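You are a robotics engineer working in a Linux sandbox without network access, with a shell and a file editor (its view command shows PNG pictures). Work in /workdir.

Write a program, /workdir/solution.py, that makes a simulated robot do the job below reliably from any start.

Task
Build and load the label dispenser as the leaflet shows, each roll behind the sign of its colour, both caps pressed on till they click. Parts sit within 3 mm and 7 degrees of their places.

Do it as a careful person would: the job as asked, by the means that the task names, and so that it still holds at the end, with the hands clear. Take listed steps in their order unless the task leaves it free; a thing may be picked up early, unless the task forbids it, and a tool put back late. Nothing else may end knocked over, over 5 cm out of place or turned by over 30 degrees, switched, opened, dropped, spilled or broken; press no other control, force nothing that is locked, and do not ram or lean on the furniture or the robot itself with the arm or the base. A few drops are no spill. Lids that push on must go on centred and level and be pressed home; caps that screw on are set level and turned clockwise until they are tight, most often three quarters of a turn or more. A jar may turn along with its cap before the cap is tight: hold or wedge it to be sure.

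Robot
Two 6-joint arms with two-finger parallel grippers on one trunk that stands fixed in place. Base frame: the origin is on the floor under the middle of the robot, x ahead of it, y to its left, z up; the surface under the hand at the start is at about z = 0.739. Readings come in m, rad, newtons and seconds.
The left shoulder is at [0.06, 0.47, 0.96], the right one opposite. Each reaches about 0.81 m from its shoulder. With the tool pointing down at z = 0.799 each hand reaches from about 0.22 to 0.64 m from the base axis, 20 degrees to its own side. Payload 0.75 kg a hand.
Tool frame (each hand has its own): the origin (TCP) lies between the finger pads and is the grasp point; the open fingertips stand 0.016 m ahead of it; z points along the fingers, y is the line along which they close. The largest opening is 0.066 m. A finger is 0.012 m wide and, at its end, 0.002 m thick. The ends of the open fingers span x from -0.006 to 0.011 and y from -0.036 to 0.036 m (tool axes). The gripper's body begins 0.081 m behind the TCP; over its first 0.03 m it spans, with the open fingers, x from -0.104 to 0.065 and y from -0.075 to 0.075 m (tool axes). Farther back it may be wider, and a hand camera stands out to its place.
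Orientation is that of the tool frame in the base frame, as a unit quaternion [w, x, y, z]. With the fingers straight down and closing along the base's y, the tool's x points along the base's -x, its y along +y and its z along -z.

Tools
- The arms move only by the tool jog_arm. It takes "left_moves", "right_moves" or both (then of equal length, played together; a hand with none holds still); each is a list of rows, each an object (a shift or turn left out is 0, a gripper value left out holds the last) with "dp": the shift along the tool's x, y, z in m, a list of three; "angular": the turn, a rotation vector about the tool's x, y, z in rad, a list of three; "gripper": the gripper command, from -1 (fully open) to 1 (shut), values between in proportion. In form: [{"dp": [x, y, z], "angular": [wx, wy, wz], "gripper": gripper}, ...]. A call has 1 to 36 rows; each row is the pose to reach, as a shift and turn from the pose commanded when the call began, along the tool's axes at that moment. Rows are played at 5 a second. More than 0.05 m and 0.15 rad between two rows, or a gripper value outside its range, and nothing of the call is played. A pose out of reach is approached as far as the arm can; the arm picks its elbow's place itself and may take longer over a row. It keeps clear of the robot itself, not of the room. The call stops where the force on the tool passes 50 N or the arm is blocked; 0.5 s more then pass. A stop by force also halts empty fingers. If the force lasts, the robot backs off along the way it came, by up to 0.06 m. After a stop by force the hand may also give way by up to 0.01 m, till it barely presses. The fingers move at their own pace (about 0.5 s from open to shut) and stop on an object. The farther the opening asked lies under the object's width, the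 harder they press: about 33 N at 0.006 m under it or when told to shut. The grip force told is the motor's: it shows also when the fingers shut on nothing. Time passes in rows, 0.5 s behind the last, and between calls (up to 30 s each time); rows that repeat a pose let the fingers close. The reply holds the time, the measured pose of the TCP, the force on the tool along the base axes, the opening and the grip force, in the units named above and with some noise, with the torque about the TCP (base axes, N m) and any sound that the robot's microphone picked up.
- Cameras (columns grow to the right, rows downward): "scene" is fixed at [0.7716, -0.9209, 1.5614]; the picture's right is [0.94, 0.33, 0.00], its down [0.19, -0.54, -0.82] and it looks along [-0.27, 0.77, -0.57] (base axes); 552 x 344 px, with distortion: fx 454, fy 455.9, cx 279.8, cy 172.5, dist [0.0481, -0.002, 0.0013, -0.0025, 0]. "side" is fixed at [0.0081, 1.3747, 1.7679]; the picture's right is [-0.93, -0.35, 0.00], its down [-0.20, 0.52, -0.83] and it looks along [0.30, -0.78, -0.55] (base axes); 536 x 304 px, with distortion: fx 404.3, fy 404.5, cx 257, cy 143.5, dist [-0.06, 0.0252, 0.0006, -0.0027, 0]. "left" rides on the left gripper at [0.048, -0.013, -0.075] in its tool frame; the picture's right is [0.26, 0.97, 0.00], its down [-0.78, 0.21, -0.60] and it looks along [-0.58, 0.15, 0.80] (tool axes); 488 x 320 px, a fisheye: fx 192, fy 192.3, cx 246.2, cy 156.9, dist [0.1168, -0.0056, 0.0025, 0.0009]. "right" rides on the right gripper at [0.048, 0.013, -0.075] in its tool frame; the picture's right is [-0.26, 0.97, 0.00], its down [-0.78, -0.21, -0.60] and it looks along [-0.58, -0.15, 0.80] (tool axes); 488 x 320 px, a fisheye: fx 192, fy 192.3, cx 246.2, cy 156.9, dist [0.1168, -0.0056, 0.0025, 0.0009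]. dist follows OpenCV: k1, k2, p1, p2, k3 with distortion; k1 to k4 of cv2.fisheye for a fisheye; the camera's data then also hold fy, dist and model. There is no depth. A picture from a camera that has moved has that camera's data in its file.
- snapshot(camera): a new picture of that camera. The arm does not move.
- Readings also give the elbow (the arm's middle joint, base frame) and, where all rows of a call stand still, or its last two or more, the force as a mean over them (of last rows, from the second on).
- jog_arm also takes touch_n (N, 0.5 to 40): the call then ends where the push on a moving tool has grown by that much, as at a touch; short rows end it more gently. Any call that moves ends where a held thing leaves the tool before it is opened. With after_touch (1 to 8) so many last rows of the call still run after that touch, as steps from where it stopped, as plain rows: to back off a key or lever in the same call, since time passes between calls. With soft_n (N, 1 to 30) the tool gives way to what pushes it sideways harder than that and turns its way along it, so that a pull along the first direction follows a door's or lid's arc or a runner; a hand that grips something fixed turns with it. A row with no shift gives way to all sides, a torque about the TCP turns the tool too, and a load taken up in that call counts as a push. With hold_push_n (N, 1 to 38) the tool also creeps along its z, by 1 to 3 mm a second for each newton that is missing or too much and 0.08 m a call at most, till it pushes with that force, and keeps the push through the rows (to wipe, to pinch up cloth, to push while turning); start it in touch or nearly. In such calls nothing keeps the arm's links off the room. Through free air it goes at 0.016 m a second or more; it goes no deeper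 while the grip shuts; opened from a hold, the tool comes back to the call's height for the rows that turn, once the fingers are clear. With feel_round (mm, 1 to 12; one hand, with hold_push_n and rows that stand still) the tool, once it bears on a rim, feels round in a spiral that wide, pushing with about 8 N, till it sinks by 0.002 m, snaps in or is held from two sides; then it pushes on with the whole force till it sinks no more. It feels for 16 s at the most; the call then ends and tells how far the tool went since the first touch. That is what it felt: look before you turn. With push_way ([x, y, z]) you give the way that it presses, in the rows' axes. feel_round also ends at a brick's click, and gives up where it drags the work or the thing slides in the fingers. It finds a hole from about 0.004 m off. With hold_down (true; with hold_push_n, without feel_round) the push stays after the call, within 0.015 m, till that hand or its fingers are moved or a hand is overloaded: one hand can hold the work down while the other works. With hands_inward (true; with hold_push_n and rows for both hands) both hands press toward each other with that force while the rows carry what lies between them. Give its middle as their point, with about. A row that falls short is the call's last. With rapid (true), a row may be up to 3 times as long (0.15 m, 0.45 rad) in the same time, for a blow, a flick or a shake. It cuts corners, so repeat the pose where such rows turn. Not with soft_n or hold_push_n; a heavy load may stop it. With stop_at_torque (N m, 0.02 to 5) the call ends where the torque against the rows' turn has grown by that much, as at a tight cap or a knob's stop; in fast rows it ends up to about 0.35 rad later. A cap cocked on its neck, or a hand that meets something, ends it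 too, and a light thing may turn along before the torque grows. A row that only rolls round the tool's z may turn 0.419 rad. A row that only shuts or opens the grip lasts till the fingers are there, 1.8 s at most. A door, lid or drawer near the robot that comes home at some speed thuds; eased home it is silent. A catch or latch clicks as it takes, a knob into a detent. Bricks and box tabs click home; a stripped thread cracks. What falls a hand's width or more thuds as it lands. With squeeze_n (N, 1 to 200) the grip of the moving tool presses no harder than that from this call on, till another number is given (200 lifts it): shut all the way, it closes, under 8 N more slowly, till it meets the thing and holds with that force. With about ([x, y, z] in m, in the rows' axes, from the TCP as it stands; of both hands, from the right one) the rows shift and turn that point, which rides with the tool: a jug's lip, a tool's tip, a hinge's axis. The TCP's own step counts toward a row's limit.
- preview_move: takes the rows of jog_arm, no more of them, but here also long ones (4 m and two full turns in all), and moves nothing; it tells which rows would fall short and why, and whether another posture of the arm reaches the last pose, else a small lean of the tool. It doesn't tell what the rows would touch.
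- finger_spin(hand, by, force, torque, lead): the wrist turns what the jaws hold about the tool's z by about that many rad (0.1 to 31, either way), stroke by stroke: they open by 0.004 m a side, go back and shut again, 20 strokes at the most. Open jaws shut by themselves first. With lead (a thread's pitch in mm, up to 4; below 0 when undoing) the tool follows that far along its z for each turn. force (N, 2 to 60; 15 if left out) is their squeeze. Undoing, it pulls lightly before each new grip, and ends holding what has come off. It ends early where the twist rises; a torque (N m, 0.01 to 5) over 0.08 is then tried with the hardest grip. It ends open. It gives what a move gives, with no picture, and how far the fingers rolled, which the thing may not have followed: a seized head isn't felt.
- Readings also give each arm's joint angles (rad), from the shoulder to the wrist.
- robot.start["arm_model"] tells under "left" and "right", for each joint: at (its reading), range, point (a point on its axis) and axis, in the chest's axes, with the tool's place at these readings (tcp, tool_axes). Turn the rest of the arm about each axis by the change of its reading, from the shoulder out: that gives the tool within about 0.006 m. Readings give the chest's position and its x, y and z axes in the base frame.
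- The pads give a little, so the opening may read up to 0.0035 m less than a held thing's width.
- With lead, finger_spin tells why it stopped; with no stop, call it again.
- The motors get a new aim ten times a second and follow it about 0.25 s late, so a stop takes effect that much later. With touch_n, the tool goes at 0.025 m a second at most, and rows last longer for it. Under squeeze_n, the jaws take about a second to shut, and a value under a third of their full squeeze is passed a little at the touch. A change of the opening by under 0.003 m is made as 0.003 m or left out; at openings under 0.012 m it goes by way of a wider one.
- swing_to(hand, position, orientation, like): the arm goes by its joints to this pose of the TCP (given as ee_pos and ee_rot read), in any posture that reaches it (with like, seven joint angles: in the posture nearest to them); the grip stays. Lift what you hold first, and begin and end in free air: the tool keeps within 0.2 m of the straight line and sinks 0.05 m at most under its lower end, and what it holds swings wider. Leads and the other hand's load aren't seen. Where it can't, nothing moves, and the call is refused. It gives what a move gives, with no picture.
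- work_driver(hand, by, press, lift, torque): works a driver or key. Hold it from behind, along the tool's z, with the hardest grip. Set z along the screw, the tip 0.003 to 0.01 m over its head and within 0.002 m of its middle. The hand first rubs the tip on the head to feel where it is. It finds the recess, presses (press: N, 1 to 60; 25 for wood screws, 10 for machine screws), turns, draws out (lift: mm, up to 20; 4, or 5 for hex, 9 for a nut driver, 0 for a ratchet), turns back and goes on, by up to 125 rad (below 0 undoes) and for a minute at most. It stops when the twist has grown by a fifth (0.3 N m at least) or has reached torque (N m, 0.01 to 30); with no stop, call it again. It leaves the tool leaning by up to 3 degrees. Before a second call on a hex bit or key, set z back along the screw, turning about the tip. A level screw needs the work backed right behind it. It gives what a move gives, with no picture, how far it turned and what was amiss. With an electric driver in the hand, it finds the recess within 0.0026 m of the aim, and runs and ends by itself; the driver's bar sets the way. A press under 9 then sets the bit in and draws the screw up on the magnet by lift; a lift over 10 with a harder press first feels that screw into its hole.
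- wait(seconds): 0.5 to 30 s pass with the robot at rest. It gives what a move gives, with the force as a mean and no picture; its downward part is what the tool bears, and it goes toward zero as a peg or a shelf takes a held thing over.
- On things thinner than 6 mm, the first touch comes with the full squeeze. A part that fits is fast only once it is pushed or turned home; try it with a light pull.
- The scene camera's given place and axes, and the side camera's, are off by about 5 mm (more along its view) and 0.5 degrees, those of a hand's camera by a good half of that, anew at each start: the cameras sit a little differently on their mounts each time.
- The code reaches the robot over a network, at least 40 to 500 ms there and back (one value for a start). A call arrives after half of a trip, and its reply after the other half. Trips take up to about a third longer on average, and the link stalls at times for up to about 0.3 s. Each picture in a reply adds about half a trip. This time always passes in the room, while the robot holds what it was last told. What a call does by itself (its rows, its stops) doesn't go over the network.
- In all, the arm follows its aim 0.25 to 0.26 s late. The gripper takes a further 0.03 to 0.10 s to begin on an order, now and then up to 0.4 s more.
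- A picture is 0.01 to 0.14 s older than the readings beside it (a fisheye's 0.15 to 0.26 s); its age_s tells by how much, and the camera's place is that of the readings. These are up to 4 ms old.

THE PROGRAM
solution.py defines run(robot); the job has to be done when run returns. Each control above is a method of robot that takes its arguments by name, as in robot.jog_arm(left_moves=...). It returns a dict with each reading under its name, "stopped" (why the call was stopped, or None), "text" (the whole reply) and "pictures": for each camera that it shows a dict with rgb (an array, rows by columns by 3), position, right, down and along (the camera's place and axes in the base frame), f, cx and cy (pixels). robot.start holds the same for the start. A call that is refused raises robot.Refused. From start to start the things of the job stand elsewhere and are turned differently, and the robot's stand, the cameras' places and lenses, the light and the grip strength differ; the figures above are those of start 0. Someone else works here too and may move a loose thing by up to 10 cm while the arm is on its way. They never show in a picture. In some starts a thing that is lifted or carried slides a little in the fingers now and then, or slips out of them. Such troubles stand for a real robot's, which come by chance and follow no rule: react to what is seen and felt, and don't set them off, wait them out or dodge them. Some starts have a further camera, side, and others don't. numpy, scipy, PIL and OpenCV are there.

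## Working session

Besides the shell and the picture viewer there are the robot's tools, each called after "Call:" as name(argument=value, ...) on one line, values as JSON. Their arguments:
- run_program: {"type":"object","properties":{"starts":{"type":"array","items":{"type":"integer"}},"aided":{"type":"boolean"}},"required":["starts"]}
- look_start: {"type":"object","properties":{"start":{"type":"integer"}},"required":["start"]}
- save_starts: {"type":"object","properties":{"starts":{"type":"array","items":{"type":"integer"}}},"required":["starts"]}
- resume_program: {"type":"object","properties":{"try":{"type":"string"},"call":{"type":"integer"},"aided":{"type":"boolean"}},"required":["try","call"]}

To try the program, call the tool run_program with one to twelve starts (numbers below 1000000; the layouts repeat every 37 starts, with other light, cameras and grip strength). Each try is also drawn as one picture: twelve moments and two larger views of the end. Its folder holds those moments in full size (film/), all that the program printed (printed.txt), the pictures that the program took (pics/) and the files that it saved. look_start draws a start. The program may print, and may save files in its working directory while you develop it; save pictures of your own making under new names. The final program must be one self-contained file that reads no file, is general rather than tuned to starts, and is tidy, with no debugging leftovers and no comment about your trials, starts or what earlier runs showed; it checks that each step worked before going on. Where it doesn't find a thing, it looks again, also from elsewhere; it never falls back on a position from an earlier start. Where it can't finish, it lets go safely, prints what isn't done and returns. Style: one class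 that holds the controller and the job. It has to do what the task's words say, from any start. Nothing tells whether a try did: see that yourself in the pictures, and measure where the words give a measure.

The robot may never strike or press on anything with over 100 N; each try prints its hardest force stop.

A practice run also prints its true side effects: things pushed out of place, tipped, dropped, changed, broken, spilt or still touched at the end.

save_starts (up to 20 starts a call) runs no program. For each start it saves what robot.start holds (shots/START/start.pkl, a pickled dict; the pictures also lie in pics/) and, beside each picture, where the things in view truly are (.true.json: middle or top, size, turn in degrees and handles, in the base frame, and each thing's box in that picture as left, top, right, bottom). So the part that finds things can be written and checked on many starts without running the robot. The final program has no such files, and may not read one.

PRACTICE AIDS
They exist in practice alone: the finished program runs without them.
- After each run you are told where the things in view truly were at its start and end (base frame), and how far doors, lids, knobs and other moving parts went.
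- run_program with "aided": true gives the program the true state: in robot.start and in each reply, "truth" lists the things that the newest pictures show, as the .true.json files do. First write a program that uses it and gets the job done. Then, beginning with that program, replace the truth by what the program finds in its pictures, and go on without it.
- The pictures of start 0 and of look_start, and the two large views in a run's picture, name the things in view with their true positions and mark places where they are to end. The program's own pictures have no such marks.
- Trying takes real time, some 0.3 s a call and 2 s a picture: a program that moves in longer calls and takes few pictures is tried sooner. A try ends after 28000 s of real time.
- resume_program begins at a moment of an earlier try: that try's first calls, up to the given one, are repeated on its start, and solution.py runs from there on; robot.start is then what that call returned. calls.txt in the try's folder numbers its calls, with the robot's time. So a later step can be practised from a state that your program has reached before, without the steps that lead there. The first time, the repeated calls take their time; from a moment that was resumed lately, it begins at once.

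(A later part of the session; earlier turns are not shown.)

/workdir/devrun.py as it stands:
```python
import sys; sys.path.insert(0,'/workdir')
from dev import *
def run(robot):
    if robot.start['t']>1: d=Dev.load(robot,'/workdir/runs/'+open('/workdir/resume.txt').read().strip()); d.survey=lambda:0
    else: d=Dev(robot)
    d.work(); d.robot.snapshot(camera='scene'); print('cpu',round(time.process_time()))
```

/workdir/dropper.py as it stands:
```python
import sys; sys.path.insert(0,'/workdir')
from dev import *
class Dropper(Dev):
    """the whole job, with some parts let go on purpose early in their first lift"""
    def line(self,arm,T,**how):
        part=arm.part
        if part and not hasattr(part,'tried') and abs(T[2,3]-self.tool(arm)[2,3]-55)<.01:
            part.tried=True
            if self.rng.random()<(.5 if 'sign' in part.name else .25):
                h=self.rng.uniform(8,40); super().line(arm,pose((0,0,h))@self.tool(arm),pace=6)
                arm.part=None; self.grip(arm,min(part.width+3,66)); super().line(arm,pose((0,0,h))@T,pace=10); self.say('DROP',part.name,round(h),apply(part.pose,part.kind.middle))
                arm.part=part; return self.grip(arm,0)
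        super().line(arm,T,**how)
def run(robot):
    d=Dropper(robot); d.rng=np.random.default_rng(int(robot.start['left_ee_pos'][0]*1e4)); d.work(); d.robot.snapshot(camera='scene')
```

```bash
cd /workdir && ls && wc -l vis.py kin.py kit.py job.py dev.py devrun.py dropper.py && cat job.py
```

```text
P.json
__pycache__
an5.pkl
arms.py
bak
bench.py
bench2.py
brief.sh
capshape.py
collar.py
cols.py
data.py
dev.py
devrun.py
dims.py
dropper.py
e1.py
e2.py
e3.py
e4.py
e5.py
e6.py
ed.py
err.py
face.py
fake.py
job.py
kin.py
kit.py
layouts.py
lg.sh
loc.pkl
mont.py
mounts.pkl
multi.py
old
ortho.py
pics
resight.py
resume.txt
runs
shots
show.py
solution.py
st.py
start0
t_all.py
t_bind.py
t_board.py
t_clue.py
t_dbg.py
t_deck.py
t_end.py
t_find.py
t_fr.py
t_fr2.py
t_fr3.py
t_gap.py
t_lift.py
t_nov.py
t_plan.py
t_rel.py
t_slid.py
t_tr.py
t_watch.py
t_why.py
tr.py
tr.sh
tru.py
up.py
v
vis.py
  475 vis.py
   52 kin.py
  150 kit.py
  827 job.py
  118 dev.py
    6 devrun.py
   15 dropper.py
 1643 total
from kit import *
# ---------------------------------------------------------------- the job
class Setback(Exception):
    """A step did not work as planned."""

class Dispenser:
    """Builds and loads the label dispenser. Poses are in the board's frame, in mm and rad."""

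    def __init__(self, robot):
        self.robot, self.now, self.heard = robot, robot.start, ''
        self.origin = pose((465, 0, 752))
        arm_spread = [0.02, 0.015, 0.015, 0.05, 0.05, 0.06] + [1.5] * 3 + [0.005] * 3 + [2] * 3
        self.errors = np.zeros(36)
        self.doubt = np.diag(np.array([10, 10, 10, 0.004, 0.004, 0.01] + arm_spread * 2) ** 2)
        self.arms = [NS(name=name, side=side, errors=slice(at, at + 15), local=pose(), part=None, opening=66.0,
                        synced=False, way=np.zeros(6), learnt=np.zeros((3, 6)))
                     for name, side, at in (('left', 1, 6), ('right', -1, 21))]
        for arm in self.arms:
            arm.command = read_pose(self.now, arm.name)
            arm.q = joints(arm.name, arm.command)
            arm.mount = inv(arm.command) @ camera_pose(self.now['pictures'][arm.name])
        self.things = {'board': NS(name='board', solids=BOARD, pose=pose(), steady=True, holder=None, done=False),
                       'base': NS(name='base', solids=BASE, pose=pose((40, 0, 0)), steady=True, holder=None, done=True)}
        self.parts = []
        for name, kind, start, anchor, place in parts_list():
            steady = name.split()[-1] not in ('roller', 'cap', 'roll')
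            self.things[name] = NS(name=name, kind=kind, solids=kind.solids, pose=pose(start), home=pose(start), anchor=anchor,
                                   place=pose(place), steady=steady, holder=None, hold=None, done=False,
                                   lost=False, strayed=False)
            self.parts.append(self.things[name])

    # ------------------------------------------------------------ where the tools truly are
    def model(self, arm, q, errors):
        """The tool's pose for joint readings q, given the errors of the board's place and of the arm."""
        own = errors[arm.errors]
        return inv(nudge(self.origin, errors[:6])) @ pose(own[12:]) @ nudge(chain(arm.name, q + own[:6])[0], own[6:12])

    def tool(self, arm, q=None):
        return self.model(arm, arm.q if q is None else q, self.errors) @ arm.local

    def solve(self, arm, T, reach=602.5):
        """The joint readings at which the tool truly stands at the poses T."""
        own = self.errors[arm.errors]
        before = pose(-own[12:]) @ nudge(self.origin, self.errors[:6])
        return joints(arm.name, before @ T @ inv(pose(own[6:9], own[9:12]) @ arm.local), reach) - own[:6]

    def slopes(self, arm):
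        """How the tool's pose changes, in its own axes, with each of the errors."""
        back, H = inv(self.model(arm, arm.q, self.errors)), np.zeros((6, 36))
        for k in (*range(6), *range(36)[arm.errors]):
            H[:, k] = twist(back @ self.model(arm, arm.q, self.errors + 1e-5 * np.eye(36)[k])) / 1e-5
        return H

    def calibrate(self, arm, seen, cov):
        """Takes a seen pose of the tool into the estimate of the errors."""
        noise = cov + np.diag([0.35] * 3 + [0.0025] * 3) ** 2
        prior = self.errors
        for _ in range(2):
            H = self.slopes(arm)
            gain = self.doubt @ H.T @ inv(H @ self.doubt @ H.T + noise)
            miss = twist(inv(self.model(arm, arm.q, self.errors)) @ seen)
            self.errors = prior + gain @ (miss + H @ (self.errors - prior))
        self.doubt = self.doubt - gain @ H @ self.doubt
        self.doubt = (self.doubt + self.doubt.T) / 2
        arm.local = inv(self.model(arm, arm.q, self.errors)) @ seen

    # ------------------------------------------------------------ moving
    def call(self, control, **arguments):
        self.now = getattr(self.robot, control)(**arguments)
        self.heard += str(self.now.get('heard', ''))
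        for arm in self.arms:
            arm.q = joints(arm.name, read_pose(self.now, arm.name))
            if arm.part:
                arm.part.pose = self.tool(arm) @ arm.part.hold

    def sync(self, arm):
        """Commands the present pose outright, so that later rows count from a known one."""
        arm.command, arm.way = chain(arm.name, arm.q + lag(arm.q)[0])[0], np.zeros(6)
        x, y, z, w = Rotation.from_matrix(arm.command[:3, :3]).as_quat()
        try:
            self.call('swing_to', hand=arm.name, position=(arm.command[:3, 3] / 1000).tolist(), orientation=[w, x, y, z],
                      like=list(self.now[arm.name + '_joint angles']))
            arm.synced = True
        except self.robot.Refused:
            arm.synced = False

    def send(self, arm, commands, opening=None, skips=4):
        """Plays commanded poses (base frame) as rows, going on behind a few that fall short."""
        poses = [arm.command]
        for T in commands:
            start, step = poses[-1], twist(inv(poses[-1]) @ T)
            count = int(max(np.linalg.norm(step[:3]) / 46, np.linalg.norm(step[3:]) / 0.14)) + 1
            poses += [nudge(start, step * (k + 1) / count) for k in range(count)]
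        arm.opening = arm.opening if opening is None else opening
        for first in range(1, len(poses), 36):
            steps = [twist(inv(arm.command) @ T) for T in poses[first:first + 36]]
            rows = [dict(dp=(d[:3] / 1000).tolist(), angular=d[3:].tolist(), gripper=1 - arm.opening / 33) for d in steps]
            self.call('jog_arm', **{arm.name + '_moves': rows})
            arm.command = poses[first + len(rows) - 1]
            stopped, short = self.now['stopped'], re.search(r'as far as the arm can: row (\d+)', self.now['text'])
            if arm.part and (self.width(arm) < arm.part.width / 2 - 1 or 'left the tool' in (stopped or '')):
                stopped, arm.part.holder, arm.part = f'the {arm.part.name} slipped out', None, None
            if stopped or short:
                self.sync(arm)
                if stopped or not skips:
                    raise Setback(stopped or f'the {arm.name} arm falls short')
                return self.send(arm, poses[first + int(short[1]) + 2:], skips=skips - 1)

    def play(self, arm, path, opening=None, pace=30.0, learn=True, rest=2, push=0.0):
        """Runs the joints through the readings in path, commanded ahead by their sag, friction and a downward push."""
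        if not arm.synced:
            self.sync(arm)
        commands, last = [], arm.q
        for goal in path:
            J = chain(arm.name, (last + goal) / 2)[1]
            lever = np.maximum(np.linalg.norm(J[:3], axis=0), 100)
            arm.way = np.where(np.abs(goal - last) * lever > 0.3, np.sign(goal - last), arm.way)
            motion = J @ (goal - last)
            count = int(max(np.linalg.norm(motion[:3]), 280 * np.linalg.norm(motion[3:])) / pace) + 1
            for q in np.linspace(last, goal, count + 1)[1:]:
                sag, friction = lag(q)
                ahead = sag + arm.way * friction + arm.learnt[arm.way.astype(int), range(6)] - push * J[2] / STIFFNESS
                commands.append(chain(arm.name, q + ahead)[0])
            last = goal
        self.send(arm, commands + commands[-1:] * rest, opening)
        if learn and last[2] > 0.55:
            miss = np.clip(last - arm.q, -0.012, 0.012)
            arm.learnt = np.clip(arm.learnt + 0.12 * miss, -0.02, 0.02)
            arm.learnt[arm.way.astype(int), range(6)] += 0.2 * miss

    def line(self, arm, T, **how):
        """Moves the tool straight to T."""
        start = self.tool(arm)
        step = twist(inv(start) @ T)
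        count = int(max(np.linalg.norm(step[:3]) / 25, np.linalg.norm(step[3:]) / 0.1)) + 1
        self.play(arm, [self.solve(arm, nudge(start, step * (k + 1) / count)) for k in range(count)], **how)

    def settle(self, arm, T, within, tries=3):
        """Moves the tool to T again until it is no farther off than within, sideways."""
        for _ in range(tries):
            off = self.tool(arm)[:3, 3] - T[:3, 3]
            turn = np.linalg.norm(twist(inv(T) @ self.tool(arm))[3:])
            if np.hypot(*off[:2]) < within and abs(off[2]) < within + 1.5 and turn < 0.008 + 0.006 * within:
                return
            self.line(arm, T, pace=10)

    def bodies(self, without=None):
        """The things of the job, as (solids, pose) pairs."""
        return [(t.solids, t.pose) for t in self.things.values() if not (without and t.name == without.name)]

    def obstacles(self, without=None):
        return self.bodies(without) + [(LEAFLET, pose()), (DECK, inv(self.origin))]

    def other(self, arm):
        return self.arms[arm.side > 0]

    def limb(self, arm, q):
        """An arm's hand and forearm at joint readings q, as (solids, pose) pairs."""
        T = self.tool(arm, q)
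        wrist = T @ pose((0, 0, -HAND), (0, 0, arm.side * q[5])) @ pose(w=(0, -q[4], 0))
        return [(gripper(round(self.width(arm))).solids, T), (FOREARM, wrist)]

    def gap(self, arm, q, points, bodies, limit):
        """How near, up to limit, bodies are to an arm's forearm and to points that ride with its tool."""
        (_, tool), (_, wrist) = self.limb(arm, q)
        return min(clearance(apply(tool, points), bodies, limit), clearance(apply(wrist, FOREARM_POINTS), bodies, limit))

    def width(self, arm):
        return self.now[arm.name + '_gripper_width'] * 1000

    def way(self, arm, T, opening):
        """Joint readings that lead the tool up, across and down to T, and by how much they keep a safe distance."""
        points = gripper(round(max(self.width(arm), opening))).points
        if arm.part:
            points = np.r_[points, apply(arm.part.hold, surface(arm.part.solids, 6))]
        things, partner = self.obstacles(arm.part), self.limb(self.other(arm), self.other(arm).q)
        room = lambda path, bodies: min(self.gap(arm, q, points, bodies, 25.0) for q in path)
        between = lambda a, b: np.linspace(a, b, int(np.abs(b - a).max() / 0.04) + 2)
        start, goal, best = self.tool(arm), self.solve(arm, T), NS(merit=-np.inf)
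        needed = 25 if np.abs(goal - arm.q).max() > 0.25 else room([arm.q, goal], things) - 1
        apart = room([arm.q, goal], partner) - 3
        for height in (0, 90, 120, 150, 180, 210, 240, 270):
            tops = [self.solve(arm, pose((0, 0, max(height - end[2, 3], 0))) @ end, 600) for end in (start, T)]
            up, down = np.clip(tops, *LIMITS.T)
            across = between(up, down)
            beside = room([*between(arm.q, up), *across, *between(down, goal)], partner)
            merit = min(room(across, things) - needed, beside - apart)
            if merit > best.merit + 1:
                best = NS(merit=merit, path=[up, *across[::3], down, down, goal])
            if merit >= 0:
                break
        return best

    def travel(self, arm, T, opening=None):
        self.play(arm, self.way(arm, T, opening or 0).path, opening, rest=3)

    def park(self, arm):
        spot = inv(self.origin) @ pose((290, 440 * arm.side, 980)) @ DOWN
        if np.linalg.norm(self.tool(arm)[:3, 3] - spot[:3, 3]) > 30:
            self.travel(arm, spot)

    def grip(self, arm, opening):
        self.send(arm, [arm.command] * 2, opening)

    # ------------------------------------------------------------ seeing
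    def find_board(self):
        """Finds the board in the pictures of the fixed cameras."""
        bodies, found = self.bodies(), []
        for name in ('scene', 'side'):
            for seed in range(4 if name in self.now['pictures'] else 0):
                pic = self.robot.snapshot(camera=name)['pictures'][name] if seed else self.now['pictures'][name]
                eye = camera_pose(pic)
                place = lambda z: inv(pose((465, 0, 752) + z[:3] * (70, 90, 10), z[3:] * (0.005, 0.005, 0.1))) @ eye
                camera, score = match_colours(make_view(pic), place(np.zeros(6)), bodies, place, seed=seed)
                if score > 0.55:
                    found.append(twist(eye @ inv(camera)))
                    break
        if not found:
            raise Setback('the board is not in sight')
        x, y, z, _, _, yaw = np.mean(found, 0)
        self.origin = pose((x, y, z), (0, 0, yaw))

    def shift(self, thing, T):
        """Gives a thing a new pose; what is mounted on it goes along."""
        for part in self.parts:
            if part.done and part.anchor == thing.name:
                self.shift(part, T @ inv(thing.pose) @ part.pose)
        thing.pose = T
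        if thing.holder:
            thing.hold = inv(self.tool(thing.holder)) @ T

    def look(self, arm):
        """Takes a picture with a hand's camera, and learns from it where the tool and the base are."""
        pic = self.robot.snapshot(camera=arm.name)['pictures'][arm.name]
        view = make_view(pic, arm.mount, self.width(arm) + 2 * bool(arm.part))
        view.arm, view.others, base = arm, self.limb(self.other(arm), self.other(arm).q), self.things['base']
        H = self.slopes(arm)
        spread = np.linalg.cholesky(2 * H @ self.doubt @ H.T + np.diag([0.8] * 3 + [0.006] * 3) ** 2)
        tool, bodies = self.model(arm, arm.q, self.errors), self.bodies()
        used = [k for k, t in enumerate(self.things.values()) if t.steady]
        room = [k for k, t in enumerate(self.things.values()) if t is not arm.part]
        built = [k for k, t in enumerate(self.things.values()) if t.done]
        for rough in (False, True)[int(np.abs(spread[3:]).max() > 0.025):]:
            guess = tool
            if rough:
                wide = spread + np.diag([2] * 3 + [0.01] * 3)
                guess = match_colours(view, tool @ arm.mount, bodies, lambda z: nudge(tool, wide @ z) @ arm.mount)[0] @ inv(arm.mount)
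            view.camera = guess @ arm.mount
            fit = track([view], bodies, used, [(room, guess, np.diag([4] * 3 + [0.025] * 3) if rough else spread),
                                               (built, base.pose, np.diag([0.4, 0.4, 0.03, 1e-4, 1e-4, 0.003]))], (10, 3, 2, 2)[1 - rough:])
            if fit.seen > (200 if rough else 40) and fit.match > 0.5:
                self.calibrate(arm, guess @ inv(nudge(pose(), fit.twists[0])), fit.cov[:6, :6])
< truncated lines 335-621 >
...ong them if the other hand holds the part."""
        way = -T[:3, 2] if part and part.holder else unit(np.array([0, 0, 1]) - T[2, 1] * T[:3, 1])
        return pose(way * distance) @ T

    def expect(self, arm, part, spread):
        """Looks at a part that a hand is about to touch, and makes sure that it is still there."""
        if self.sight([self.look(arm)], part, part.pose, spread) < 0.3:
            raise Setback(f'the {part.name} is not where it was')

    def leeway(self, part):
        """By how much the fingers open wider than a part to take it: less where it stands among the others."""
        return 7 if np.linalg.norm(self.misfit(part, self.target(part))[0]) < 12 and part.name.endswith('roll') else 14

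    def take(self, arm, part, grasp, width):
        """Closes an arm's fingers on a part, after looking where it is."""
        opening = min(width + self.leeway(part), 66)
        self.travel(arm, self.backed(part.pose @ grasp, 50, part), min(width + 30, 66))
        spread = np.array([1.2, 1.2, 1.2, 0.015, 0.015, 0.015] if part.holder or part.strayed else [1.2, 1.2, 0.2, 0.002, 0.002, 0.01])
        self.expect(arm, part, spread)
        self.line(arm, self.backed(part.pose @ grasp, 22, part), opening=opening, pace=15)
        self.settle(arm, self.backed(part.pose @ grasp, 22, part), 1.5)
        self.expect(arm, part, spread * 0.7)
        self.line(arm, part.pose @ grasp, pace=6)
        self.settle(arm, part.pose @ grasp, 1.2)
        self.grip(arm, 0)
        if not width - 4.5 < self.width(arm) < width + 2.5:
            self.grip(arm, opening)
            raise Setback(f'the fingers missed the {part.name}')
        off = twist(inv(grasp) @ inv(part.pose) @ self.tool(arm)) * (1, 0, 1, 0, 1, 0)
        giver, part.holder, arm.part, part.width, part.steady = part.holder, arm, part, width, False
        part.hold = inv(nudge(grasp, off))
        if giver:
            giver.part = None
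            self.grip(giver, min(self.width(giver) + 18, 66))
            self.line(giver, self.tool(giver) @ pose((0, 0, -50)), pace=12)
            self.park(giver)
        else:
            self.line(arm, pose((0, 0, 55)) @ self.tool(arm), pace=6)
        part.lost = self.sight_held([self.look(arm)], arm) < (0.3 if giver else 0.5)

    def aim(self, arm):
        """Looks from both hands at the held part and at what it goes on."""
        part, anchor, views = arm.part, self.things[arm.part.anchor], self.look_twice(arm)
        if anchor.name == 'guide bar':
            self.sight(views, anchor, anchor.pose, np.multiply(BAR.play, 0.3))
        before, match = part.pose, self.sight_held(views, arm)
        if part.lost or match < 0.55 or np.linalg.norm(self.misfit(part, before)[0]) > 2:
            self.seek_held(views, arm, max(match + (0.06 if part.lost else 0.18), 0.55))

    def examine(self, arm):
        """Holds a part that may have slid in the fingers over the base, where the other hand can look at it."""
        part = arm.part
        height = self.target(part)[2, 3] + part.kind.depth + 85
        spots = [pose(np.r_[x, y * arm.side, height] - part.pose[:3, 3]) @ self.tool(arm) for x, y in product((-80, -20), (40, 120))]
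        self.park(self.other(arm))
        self.travel(arm, min(spots, key=lambda T: awkwardness(self.solve(arm, T, np.inf))))
        self.watch(self.other(arm), part, part.pose)
        self.aim(arm)
        part.lost = False

    def misfit(self, part, goal):
        """How far a part's middle is from where goal puts it, and its turn from there, leaving out its symmetries."""
        turns, middle = part.kind.turns, part.kind.middle
        T = inv(goal) @ part.pose
        turn = twist(max(T @ turns, key=lambda M: np.trace(M)))[3:]
        if len(turns) > 2:
            turn *= np.abs(twist(turns[1])[3:]) < 1e-6
        return apply(T, middle) - middle, turn

    def sunk(self, part, seat, slack):
        """Whether a part stands in its seat, its higher end no more than slack above it."""
        shift, turn = self.misfit(part, seat)
        return shift[2] + np.abs(turn[[1, 0]]) @ part.solids[0].hi[:2] < slack and np.hypot(*shift[:2]) < 5

    def stir(self, arm, T, radius, push):
        """Leads the tool round T in a small circle while it pushes down."""
        ring = [(radius * np.cos(a), radius * np.sin(a), 0) for a in np.arange(8) * np.pi / 4] + [(0, 0, 0)]
        self.play(arm, [self.solve(arm, pose(aside) @ T) for aside in ring], learn=False, rest=1, push=push)

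    def lower(self, arm, goal):
        """Lowers the held part toward goal, stirring it where it catches."""
        part = arm.part
        height = lambda: part.pose[2, 3] - goal[2, 3]
        above = lambda level: pose((0, 0, level)) @ goal @ inv(part.hold)
        level, floor = part.kind.depth + 2, part.kind.drop
        while level > floor and height() > floor + 0.7:
            level = max(level - 3.5, floor)
            self.line(arm, above(level), pace=3, learn=False, rest=1)
            if height() - level > 2.8:
                level = height()
                self.stir(arm, above(level - 0.5), 1.8, 2.5)
                if height() > level - 1.5:
                    return
                level = height()

    def press(self, part):
        """Presses on a cap with shut fingers, harder and harder; tells whether it clicked."""
        options = [(self.choices(arm, part, part.pose, PRESSES, np.zeros(len(PRESSES)), 0), arm) for arm in self.arms]
        (_, k), n, arm = min(((option.exact(n), n, arm) for option, arm in options for n in np.argsort(option.floor)[:5]),
                             key=lambda choice: choice[0])
        above = lambda height: pose((0, 0, height)) @ part.pose @ CAP.turns[k] @ PRESSES[n]
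        self.park(self.other(arm))
        self.travel(arm, above(25), 30)
        self.expect(arm, part, np.multiply(CAP.play, 0.5))
        self.line(arm, above(10), opening=0, pace=6)
        self.settle(arm, above(5), 1.0)
        self.line(arm, above(-4), pace=2, learn=False)
        for push in range(8, 50, 4):
            if 'snap' not in self.heard and self.now[arm.name + '_wrist_force'][2] < 43:
                self.play(arm, [arm.q], learn=False, push=push)
        self.line(arm, above(25), pace=5, learn=False)
        return 'snap' in self.heard

    def relax(self, arm):
        """Takes the strain off an arm's joints, so that it stays put when it lets go."""
        arm.way = np.zeros(6)
        self.play(arm, [arm.q], learn=False)

    def centre(self, arm, seat):
        """Moves the held part along the dispenser to the middle of its seat, aiming farther while the joints stick."""
        lead = 0.0
        for _ in range(6):
            off = self.misfit(arm.part, seat)[0][1]
            if abs(off) > 0.7:
                lead = 0.7 * lead * (lead * off < 0) - off
                self.line(arm, pose((0, lead, 0)) @ self.tool(arm), pace=3, learn=False, rest=3)

    def release(self, arm):
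        """Lets go of the held part where it is and draws the fingers away."""
        part = arm.part
        self.relax(arm)
        arm.part = part.holder = None
        self.grip(arm, min(part.width + 7, 66))
        self.line(arm, self.backed(self.tool(arm), 40), pace=4)

    def put(self, arm, plan):
        """Sets the held part down as planned, trying again while it lands on a rim; tells whether it let go."""
        part, anchor = arm.part, self.things[plan.anchor]
        depth = part.kind.depth
        goal = lambda aside=(0, 0): pose((*aside, 0)) @ anchor.pose @ plan.place @ plan.turn
        above = lambda height, aside=(0, 0): pose((0, 0, height)) @ goal(aside) @ inv(part.hold)
        self.travel(arm, above(depth + 28))
        self.watch(self.other(arm), part, goal())
        self.aim(arm)
        self.heard = ''
        for attempt in range(6):
            slip = np.abs(twist(part.hold @ plan.grasp) / (6, 6, 6, 0.15, 0.15, 0.15)).max()
            if slip > (1 if awkwardness(self.solve(arm, above(depth), np.inf)) < np.inf else 0.1):
                return False
            self.line(arm, above(depth + 10), pace=8)
            aside = 0.6 * max(attempt - 2, 0) ** 0.7 * np.array([np.cos(2.4 * attempt), np.sin(2.4 * attempt)])
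            self.aim(arm)
            self.line(arm, above(depth + 5, aside), pace=5)
            self.settle(arm, above(depth + 4, aside), 0.9)
            self.lower(arm, goal(aside))
            self.aim(arm)
            if self.sunk(part, anchor.pose @ plan.place, part.kind.drop + (4 if attempt < 2 else 5)):
                if 'roll' in part.name:
                    self.centre(arm, goal())
                self.release(arm)
                return True
            self.line(arm, pose((0, 0, goal()[2, 3] + depth + 12 - part.pose[2, 3])) @ self.tool(arm), pace=4)
        raise Setback(f'the {part.name} does not go in')

    def check(self, views, part, seat):
        """Finds from views how a part lies at its seat."""
        snug = self.fit(views, part, seat, seat, part.kind.play, 8)
        loose = self.fit(views, part, seat, seat, [2, 3, 4, 0.04, 0.04, 0.03], 14)
        part.strayed = loose.match > snug.match + 0.15
        part.lost = max(snug.match, loose.match - 0.15) < 0.45
        self.shift(part, (loose if part.strayed else snug).pose)

    def placed(self, part, slack):
        """Whether a part is down in its place; one that can slide along the dispenser may be off by slack."""
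        shift, turn = self.misfit(part, self.target(part))
        limits = (4, slack if 'roll' in part.name else 4, 3.5)
        return not part.lost and not part.holder and (np.abs(shift) < limits).all() and np.linalg.norm(turn) < 0.1

    # ------------------------------------------------------------ the whole job
    def advance(self, part):
        """Takes the next step with a part: picks it up, hands it over, or sets it down and checks how it sits."""
        plan = self.route(part)
        if plan.cost == np.inf:
            raise Setback(f'no hand can bring the {part.name} to its place')
        arm = plan.arm
        self.park(self.other(arm))
        if not part.holder:
            self.take(arm, part, plan.grasp, plan.width)
        elif plan.taker:
            self.travel(arm, plan.meeting @ plan.grasp)
            self.sight_held([self.look(arm)], arm)
            self.take(plan.taker, part, plan.second, plan.second_width)
        elif self.put(arm, plan):
            self.check(self.look_twice(arm), part, self.things[plan.anchor].pose @ plan.place)

    def recover(self, part):
        """Draws empty hands back after a setback; the part has to be found anew."""
        part.lost, part.steady = True, False
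        if not part.holder:
            floor = self.target(part)[2, 3] if np.abs(part.pose[:2, 3] - (40, 0)).max() < 110 else part.home[2, 3]
            part.pose = pose((0, 0, min(floor - part.pose[2, 3], 0))) @ part.pose
        for arm in self.arms:
            if not arm.part and self.gap(arm, arm.q, gripper(round(self.width(arm))).points, self.bodies(), 20.0) < 20:
                self.line(arm, self.backed(self.tool(arm), 45, part), pace=8, learn=False)

    def mount(self, part):
        """Works on a part until it is in its place and, if it is a cap, has clicked."""
        self.heard, setbacks, upset = '', 0, False
        for step in range(24):
            try:
                if upset:
                    upset = False
                    self.recover(part)
                elif part.lost and part.holder:
                    self.examine(part.holder)
                elif part.lost:
                    self.search(part)
                elif self.placed(part, 1.8 if step < 6 else 2.6) and (
                        part.kind is not CAP or 'snap' in self.heard or self.press(part) or self.press(part)):
                    part.done, part.steady = True, part.kind is DIVIDER or part.kind is BAR
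                    return
                else:
                    self.advance(part)
            except (Setback, self.robot.Refused):
                setbacks, upset = setbacks + 1, True
                if setbacks > 5:
                    raise
        raise Setback(f'the {part.name} does not stay in its place')

    def inspect(self):
        """Looks the dispenser over, from more sides while any part seems amiss; such parts count as not done."""
        views, amiss = [], self.parts
        for arms in (self.arms, self.arms[::-1]):
            for arm in arms:
                views = self.scan(arm, apply(self.things['base'].pose, (-10, 0, 60)), (60, 110), views, 0.7)
            for part in amiss:
                self.check(views, part, self.target(part))
            amiss = [part for part in amiss if not self.placed(part, 2.8)]
            if not amiss:
                break
        for part in amiss:
            part.done = part.steady = False

    def set_aside(self, arm):
        """Sets the held part down on a free spot of the board, or else where it is."""
        part, options = arm.part, []
        P = apply(part.pose, surface(part.solids, 6))
        foot = np.r_[P.mean(0)[:2], P[:, 2].min()]
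        spots = [pose(np.r_[x, y, z] - foot) @ part.pose for x, y, z in product(range(-120, 121, 15), range(-360, 361, 20), (2, 18))]
        for where in spots:
            T = where @ inv(part.hold)
            cost = awkwardness(self.solve(arm, T, np.inf)) + where[2, 3] + np.linalg.norm(where[:3, 3] - part.home[:3, 3]) / 30
            points = np.r_[apply(where @ inv(part.pose), P), apply(T, gripper(round(self.width(arm) + 8)).points)]
            if cost < min(options, default=[np.inf])[0] and clearance(points, self.obstacles(part)) > 1:
                options = [(cost, T)]
        for _, T in options:
            self.park(self.other(arm))
            self.travel(arm, pose((0, 0, 60)) @ T)
            self.line(arm, T, pace=6)
        self.release(arm)

    def build(self):
        self.survey()
        for part in self.parts:
            self.mount(part)
        for _ in range(2):
            self.inspect()
            amiss = [part for part in self.parts if not part.done]
            if not amiss or not all(part.name.endswith(('roll', 'sign')) for part in amiss):
                return
            for part in amiss:
                self.mount(part)

    def work(self):
        """Does the job, leaves the hands empty and clear, and tells what is not done."""
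        self.attempt(self.build)
        for arm in self.arms:
            if arm.part:
                self.attempt(self.set_aside, arm)
        for arm in self.arms:
            self.attempt(self.park, arm)
        missing = [part.name for part in self.parts if not part.done]
        print('Not done: ' + ', '.join(missing) + '.' if missing else 'The dispenser is built and loaded.')

    def attempt(self, step, *arguments):
        try:
            step(*arguments)
        except (Setback, self.robot.Refused) as setback:
            print(f'Given up: {setback}.')
```

```bash
cd /workdir && sed -n 225,540p job.py
```

```text
        for part in self.parts:
            if part.done and part.anchor == thing.name:
                self.shift(part, T @ inv(thing.pose) @ part.pose)
        thing.pose = T
        if thing.holder:
            thing.hold = inv(self.tool(thing.holder)) @ T

    def look(self, arm):
        """Takes a picture with a hand's camera, and learns from it where the tool and the base are."""
        pic = self.robot.snapshot(camera=arm.name)['pictures'][arm.name]
        view = make_view(pic, arm.mount, self.width(arm) + 2 * bool(arm.part))
        view.arm, view.others, base = arm, self.limb(self.other(arm), self.other(arm).q), self.things['base']
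        H = self.slopes(arm)
        spread = np.linalg.cholesky(2 * H @ self.doubt @ H.T + np.diag([0.8] * 3 + [0.006] * 3) ** 2)
        tool, bodies = self.model(arm, arm.q, self.errors), self.bodies()
        used = [k for k, t in enumerate(self.things.values()) if t.steady]
        room = [k for k, t in enumerate(self.things.values()) if t is not arm.part]
        built = [k for k, t in enumerate(self.things.values()) if t.done]
        for rough in (False, True)[int(np.abs(spread[3:]).max() > 0.025):]:
            guess = tool
            if rough:
                wide = spread + np.diag([2] * 3 + [0.01] * 3)
                guess = match_colours(view, tool @ arm.mount, bodies, lambda z: nudge(tool, wide @ z) @ arm.mount)[0] @ inv(arm.mount)
            view.camera = guess @ arm.mount
            fit = track([view], bodies, used, [(room, guess, np.diag([4] * 3 + [0.025] * 3) if rough else spread),
                                               (built, base.pose, np.diag([0.4, 0.4, 0.03, 1e-4, 1e-4, 0.003]))], (10, 3, 2, 2)[1 - rough:])
            if fit.seen > (200 if rough else 40) and fit.match > 0.5:
                self.calibrate(arm, guess @ inv(nudge(pose(), fit.twists[0])), fit.cov[:6, :6])
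                if unit((inv(view.camera) @ base.pose)[:3, 3])[2] > 0.6:
                    self.shift(base, nudge(base.pose, fit.twists[1] / 2))
                break
            if fit.seen < 250:
                break
        view.camera, view.fit = self.tool(arm) @ arm.mount, fit
        if arm.part:
            arm.part.pose = self.tool(arm) @ arm.part.hold
        return view

    def look_twice(self, arm):
        return [self.look(self.other(arm)), self.look(arm)]

    def vantage(self, arm, P, around, bias):
        """Brings an empty hand to where its camera sees the points P; bias gives a cost for directions of view."""
        cameras = pose(P.mean(0)) @ viewpoints(arm.side)
        tools = cameras @ pose(-arm.mount[:3, 3])
        sights, readings = P.mean(0) - cameras[:, :3, 3], self.solve(arm, tools, np.inf)
        costs, options = awkwardness(readings) + np.linalg.norm(sights, axis=1) / 50 + bias(unit(sights)), []
        for k in np.argsort(costs)[:np.isfinite(costs).sum()]:
            room = self.gap(arm, readings[k], gripper(66).points, around, 55.0) if len(options) < 20 else 0
            if room > 28:
                eye = cameras[k, :3, 3]
                shown = cast(around, eye, unit(P - eye))[0] > np.linalg.norm(P - eye, axis=1) - 15
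                shown = shown * sample(arm.window.free, project(arm.window.pic, apply(inv(tools[k] @ arm.mount), P)))
                options.append((costs[k] + 8 * (1 - shown.mean()) + 6 * shortfall(room, 55), k))
        for _, k in sorted(options):
            way = self.way(arm, tools[k], 66)
            if way.merit > -5:
                return self.play(arm, way.path, 66, rest=3)

    def watch(self, arm, part, goal):
        """Brings an idle hand to where its camera sees from the side how the other one sets a part down at goal."""
        worker = self.other(arm)
        stages = [pose((0, 0, height)) @ goal for height in (0, part.kind.depth + 12, part.kind.depth + 45)]
        P = np.concatenate([apply(T, surface(part.solids, 25)) for T in stages[:2]])
        limbs = [body for T in stages for body in self.limb(worker, self.solve(worker, T @ inv(part.hold)))]
        pinch = self.tool(worker)[:3, 1]
        self.vantage(arm, P[::len(P) // 60 + 1], self.obstacles(part) + limbs, lambda sights: 3 * (1 - np.abs(sights @ pinch)))

    def scan(self, arm, spot, size, views, rise=1.15):
        """Adds to views one of the region round a spot, from another direction and about that steep."""
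        self.park(self.other(arm))
        P = spot + np.array(list(product(np.linspace(-1, 1, 5), np.linspace(-1, 1, 5), [0]))) * (*size, 0)
        earlier = np.array([(0, 0, 1)] + [unit(spot - view.camera[:3, 3]) for view in views])
        bias = lambda sights: (4 * np.abs(sights[:, 2] + np.sin(rise))
                               + 12 * shortfall(np.arccos(np.clip(sights @ earlier.T, -1, 1)).min(1), 1.3))
        self.vantage(arm, P, self.obstacles() + self.limb(self.other(arm), self.other(arm).q), bias)
        return views + [self.look(arm)]

    def search(self, part):
        """Looks for a part round where it was, then from elsewhere and over the whole board."""
        spot, views = apply(part.pose, part.kind.middle), []
        near, far = self.arms[::1 if spot[1] > 0 else -1]
        for arm, middle, distance in ((near, spot, 0), (near, spot, 130), (far, spot, 130), (near, (0, 260 * near.side, 20), 250),
                                      (near, (0, 0, 20), 250), (far, (0, 0, 20), 400), (far, (0, 260 * far.side, 20), 700)):
            views = self.scan(arm, np.array(middle), part.solids[0].hi[:2] + max(distance / 3, 43), views)
            if distance and self.seek_loose(views, part, distance):
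                part.lost, part.strayed = False, True
                if 'sign' in part.name and part.pose[2, 2] < 0.7:
                    self.read_sign(views, part)
                if np.linalg.norm(self.misfit(part, self.target(part))[0]) < 6:
                    self.check(views, part, self.target(part))
                return
        raise Setback(f'the {part.name} is not to be found')

    def fit(self, views, part, start, frame, spread, reach):
        """Fits a part's pose to the edges in views, beginning at start, which may be off by spread about frame."""
        bodies = [(part.solids, start)] + self.bodies(part)
        fit = track(views, bodies, [0], [([0], frame, np.diag(spread))], (reach, 3, 2, 2), 0.8)
        fit.pose = nudge(frame, fit.twists[0]) @ inv(frame) @ start
        fit.match *= min(fit.seen / 16, 1)
        return fit

    def sight(self, views, part, frame, spread):
        """Corrects a part's pose from views, by much only where they clearly ask for it; tells how well it matches."""
        near, wide = (self.fit(views, part, part.pose, frame, np.multiply(spread, scale), reach) for scale, reach in ((1, 3), (4, 14)))
        fit = wide if wide.match > max(near.match + 0.05 + 0.7 / np.sqrt(wide.seen + 1), 0.5) else near
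        if fit.match > 0.5:
            self.shift(part, fit.pose)
        return fit.match

    def sight_held(self, views, arm):
        """Corrects from views where the part lies between an arm's fingers; tells how well it matches."""
        swing = 0.001 if arm.part.name.endswith(('roll', 'cap')) else 0.02
        return self.sight(views, arm.part, self.tool(arm) @ pose(PINCH), [0.8, 0.15, 0.8, 0.003, swing, 0.003])

    def confirm(self, views, part, candidates, spread, needed=0.55):
        """Gives a part the best of some scored poses whose edges show in views; tells whether there was one."""
        best = 0, None
        for T, score in candidates:
            frame = self.tool(part.holder) @ pose(PINCH) if part.holder else pose(apply(T, part.kind.middle))
            fit = self.fit(views, part, T, frame, spread, 9)
            if score > 0.7 and fit.match > needed and score * fit.match ** 4 > best[0]:
                best = score * fit.match ** 4, fit.pose
        if best[0]:
            self.shift(part, best[1])
        return best[0] > 0

    def seek_held(self, views, arm, needed):
        """Seeks in views a part that has slid far between an arm's fingers."""
        part, pinch = arm.part, self.tool(arm) @ pose(PINCH)
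        spread = np.array([12, 0, 12, 0, 0 if part.name.endswith('roll') else 0.25, 0])
        seeds = np.random.default_rng(0).normal(size=(3000, 6)) * spread

        def place(X):
            return pinch @ poses(X[:, :3], X[:, 3:]) @ inv(pinch) @ part.pose, np.exp(-((X / (90, 1, 90, 1, 1.5, 1)) ** 2).sum(1))
        candidates = hunt(views, self.bodies(part), part.solids, place, seeds, spread / 4)
        lower = np.outer(range(0, 30, 4), np.r_[-unit(pinch[2, :3] * (1, 0, 1)), 0, 0, 0])
        candidates += [(T, max(candidates[0][1], 1)) for T in place(lower)[0]]
        self.confirm(views, part, candidates, spread / 6 + (0, 0.4, 0, 0.008, 0.001, 0.008), needed)

    def seek_loose(self, views, part, distance):
        """Seeks in views a part that stands or lies up to a distance from where it was."""
        kind, was, rng = part.kind, apply(part.pose, part.kind.middle), np.random.default_rng(0)
        rests = kind.tilts @ pose(-kind.middle)
        rests[:, 2, 3] -= [apply(T, surface(part.solids, 4))[:, 2].min() for T in rests]
        count = int(120 * distance)
        spots = rng.uniform(*(np.clip(was[:2] + s * distance, (-200, -440), (180, 440)) for s in (-1, 1)), (count, 2))
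        spots[::3] = rng.normal(was[:2], 20, (count, 2))[::3]
        seeds = np.c_[spots, rng.exponential(10, count), rng.laplace(0, 0.3, count), rng.integers(1, len(rests), count)]

        def place(X):
            x, y, lift, yaw, tilt = X.T
            z = lift * (lift > 4) - 12 * ((np.abs(x) > 150) | (np.abs(y) > 390))
            doubt = 0.08 * np.abs(yaw) + 0.2 * (tilt > 0) + np.abs(lift) / 120 + np.hypot(x - was[0], y - was[1]) / 400
            return poses(np.c_[x, y, z], np.outer(yaw, (0, 0, 1))) @ rests[tilt.astype(int)], np.exp(-doubt) * (x < 185)
        candidates = [found for share in (seeds * (1, 1, 1, 1, 0), seeds)
                      for found in hunt(views, self.bodies(part), part.solids, place, share, np.array([4, 4, 4, 0.08, 0]))]
        flip = pose(2 * kind.middle, (0, np.pi, 0))
        candidates += [(T @ flip, score) for T, score in candidates if T[2, 2] < 0.5 and (kind is DIVIDER or kind is CAP)]
        candidates += [(T, candidates[0][1]) for T in (part.home, self.target(part), pose((*was[:2], part.home[2, 3])))
                       if np.hypot(*(T[:2, 3] - was[:2])) < 60]
        tilt = 0.001 if kind is CAP else 0.05
        return self.confirm(views, part, candidates, [3, 3, 2, tilt, tilt, 0.06])

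    def read_sign(self, views, sign):
        """Finds which edge of a fallen sign is its top, by the band of lettering under it."""
        band = np.array(list(product([-3], range(-14, 15), range(22, 27))), float)

        def lettering(T):
            pixels = [(view, project(view.pic, apply(inv(view.camera) @ T, band))) for view in views]
            shades = [sample(view.rgb, uv).sum(1).reshape(-1, 5) for view, uv in pixels if sample(view.free, uv).all()]
            return sum(np.sqrt(np.abs(np.diff(shade, axis=0))).mean() for shade in shades)
        sign.pose = max((sign.pose @ pose((0, 0, 17.5)) @ T @ pose((0, 0, -17.5)) for T in spins(0, 4)), key=lettering)

    def survey(self):
        """Finds the board, the cameras' places on the hands and the errors of the arms."""
        self.find_board()
        for arm in self.arms:
            arm.mount = fit_mount(self.now['pictures'][arm.name], arm.mount, self.width(arm))
            arm.window = make_view(self.now['pictures'][arm.name], arm.mount)
        for arm in self.arms:
            self.park(arm)
        for arm in self.arms:
            for x, y, roll, pitch, yaw in ((-40, 170, 0.2, 0.2, 0), (-30, 70, 0.5, 0.45, -0.6), (-30, 260, -0.1, 0.3, 0.7)):
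                place = pose((x, y * arm.side, 150), (-roll * arm.side, -pitch, 0))
                self.travel(arm, place @ pose(w=(0, 0, yaw * arm.side)) @ DOWN)
                self.look(arm)
            self.park(arm)

    # ------------------------------------------------------------ choosing grasps
    def target(self, part):
        return self.things[part.anchor].pose @ part.place

    def strain(self, arm, part, where, grasps):
        """How awkward it is for an arm to hold a part at the poses where by grasps."""
        lever = (inv(grasps) @ np.r_[part.kind.middle, 1])[..., :3] - PINCH
        torque = np.cross(lever, (where @ grasps)[..., 2, :3])[..., 1] * part.kind.weight
        return awkwardness(self.solve(arm, where @ grasps, np.inf)) + (torque / 10) ** 2

    def choices(self, arm, part, where, grasps, widths, gap):
        """For each grasp, a floor to its cost at a resting pose, and a function that gives its cost and best turn."""
        rests = where @ part.kind.turns[:, None]
        T = rests @ grasps
        lean = np.arccos(np.clip(-T[..., 2, 2], -1, 1))
        camera = T[..., 2, :3] @ (48, 0, -75)
        cost = self.strain(arm, part, rests, grasps) + (lean / 0.6) ** 2 + 3 * shortfall(camera, 50)
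        cost[lean > 1.35] = np.inf
        around = self.obstacles(part)

        @lru_cache(None)
        def exact(n):
            best, slack = (np.inf, 0), 0.0
            for k in np.argsort(cost[:, n]):
                if cost[k, n] >= best[0] - slack:
                    break
                slack += 0.25
                points = apply(T[k, n], gripper(int(min(widths[n] + gap, 66))).points)
                room = clearance(points, around, 8.0)
                if room > -1 and clearance(points, [(part.solids, where)], 2.0) > 0.5:
                    best = min(best, (cost[k, n] + 5 * shortfall(room, 8) + 6 * shortfall(room, 1.5), k))
            return best
        return NS(floor=cost.min(0), exact=exact)

    def plan(self, part, goal):
        """The best way to bring a part to goal: by one hand, or by two that hand it over."""
        kind, goal = part.kind, pose((0, 0, part.kind.drop)) @ goal
        ends = {arm.name: self.choices(arm, part, goal, kind.grasps, kind.widths, 6) for arm in self.arms}
        if part.holder:
            arm, grasps, widths = part.holder, inv(part.hold)[None], np.array([part.width])
            starts = [(arm, NS(floor=np.zeros(1), exact=lambda n: (0, 0)), self.choices(arm, part, goal, grasps, widths, 6))]
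        else:
            grips = [*zip(kind.grasps, kind.widths), *(kind.rescues if part.pose[2, 2] < 0.9 else ())]
            grasps, widths = (np.array(column) for column in zip(*grips))
            starts = [(arm, self.choices(arm, part, part.pose, grasps, widths, self.leeway(part) - 2), ends[arm.name]) for arm in self.arms]
        best = NS(cost=np.inf)
        for arm, start, end in starts:
            for n in np.argsort(start.floor + end.floor):
                if start.floor[n] + end.floor[n] >= best.cost:
                    break
                if end.exact(n)[0] + start.floor[n] < best.cost and start.exact(n)[0] + end.exact(n)[0] < best.cost:
                    best = NS(cost=start.exact(n)[0] + end.exact(n)[0], arm=arm, taker=None, width=widths[n],
                              grasp=kind.turns[start.exact(n)[1]] @ grasps[n], turn=kind.turns[end.exact(n)[1]])
        for arm, start, _ in starts if kind is not CAP else ():
            taker = self.other(arm)
            best = self.plan_handover(part, arm, start, grasps, widths, taker, ends[taker.name], best)
        return best

    def route(self, part):
        """The plan that brings a part to its place or, if that is hard, to a spare place on the way."""
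        best = self.plan(part, self.target(part))
        best.anchor, best.place, best.final = part.anchor, part.place, True
        for anchor, place in part.kind.spares if best.cost > 12 else ():
            where = self.things[anchor].pose @ place
            others = [(p.solids, p.pose) for p in self.parts if not p.holder]
            if clearance(apply(where, [part.kind.middle]), others) > 10:
                plan = self.plan(part, where)
                if plan.cost + 6 < best.cost:
                    plan.cost += 6 + self.plan(NS(**{**vars(part), 'pose': where, 'holder': None}), self.target(part)).cost
                    plan.anchor, plan.place, plan.final = anchor, place, False
                    best = min(best, plan, key=lambda p: p.cost)
        return best

    def plan_handover(self, part, giver, start, grasps, widths, taker, end, best):
        """A better plan than best in which the giver hands the part to the taker, or else best."""
        kind, risk = part.kind, 3.0
        a, b = np.nonzero(start.floor[:, None] + end.floor + risk < best.cost)
        if not len(a):
            return best
        balls = np.array([(3, 0, 11, 1), (0, 0, -25, 1), (0, 0, -60, 1), (0, 0, -110, 1), (-69, 0, -115, 1), (0, 0, -190, 1)]).T
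        radii = np.array([6, 17, 24, 35, 35, 35])
        mine, theirs = (grasps @ balls)[:, :3], (kind.turns[:, None] @ kind.grasps @ balls)[:, :, :3]
        pairs = []
        for k in range(len(kind.turns)):
            gaps = np.linalg.norm(mine[a][..., None] - theirs[k, b][:, :, None], axis=1) - radii - radii[:, None]
            near = (np.maximum(np.array([16, 25, 30, 50, 50, 200]) - gaps.min(1), 0) / (8, 15, 20, 40, 40, 100)) ** 2
            fine = gaps.min((1, 2)) > 5
            pairs.append(np.c_[start.floor[a] + end.floor[b] + near.sum(1) + risk, a, b, np.full(len(a), k)][fine])
        pairs, tested = np.concatenate(pairs), 0
        for floor, *indices in pairs[np.argsort(pairs[:, 0])]:
            m, n, k = map(int, indices)
            if floor >= best.cost or tested > (400 if best.cost == np.inf else 40):
                break
            cost = floor + end.exact(n)[0] - end.floor[n]
            if cost >= best.cost or cost + start.exact(m)[0] - start.floor[m] >= best.cost:
                continue
            cost += start.exact(m)[0] - start.floor[m]
            tested += 1
            turn = kind.turns[start.exact(m)[1]]
            first, second = turn @ grasps[m], turn @ kind.turns[k] @ kind.grasps[n]
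            room = min(clearance(apply(second @ pose((0, 0, -back)), gripper(int(min(kind.widths[n] + 20, 66))).points),
                                 [(gripper(int(widths[m] + 8)).solids, first)]) for back in (0, 20))
            if room > 4:
                strain, meeting = self.meeting(part, giver, first, taker, second)
                cost += strain + (12 - room) ** 2 / 24
                if cost < best.cost:
                    best = NS(cost=cost, arm=giver, width=widths[m], grasp=first, taker=taker, meeting=meeting,
                              second=second, second_width=kind.widths[n])
        return best

    def meeting(self, part, giver, first, taker, second):
        """The easiest pose of a part in the air at which both hands can hold it, with its cost."""
        across = (apply(first, (0, 0, -HAND)) - apply(second, (0, 0, -HAND))) * giver.side
        level = pose(w=Rotation.align_vectors([(0, 1, 0)], [across])[0].as_rotvec()) @ pose(-(first + second)[:3, 3] / 2)
        where = inv(self.origin) @ meetings() @ pose((0, 0, 0)) @ level
        where[:, 2, 3] += 190 - apply(inv(self.origin), (0, 0, 0))[2]
        cost = self.strain(giver, part, where, first) + self.strain(taker, part, where, second)
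        for grasp in (first, second):
            T = where @ grasp
            tail = self.origin @ T @ (-104, 0, -115, 1)
            cost += np.maximum(T[:, 2, 2] + 0.7, 0) + np.where((T[:, 2, 2] > 0.15) | (tail[:, 2] < 880), np.inf, 0)
        return cost.min(), where[cost.argmin()]

    # ------------------------------------------------------------ handling a part
    def backed(self, T, distance, part=None):
        """A grasp pose drawn back: upward between the fingers, or along them if the other hand holds the part."""
        way = -T[:3, 2] if part and part.holder else unit(np.array([0, 0, 1]) - T[2, 1] * T[:3, 1])
```

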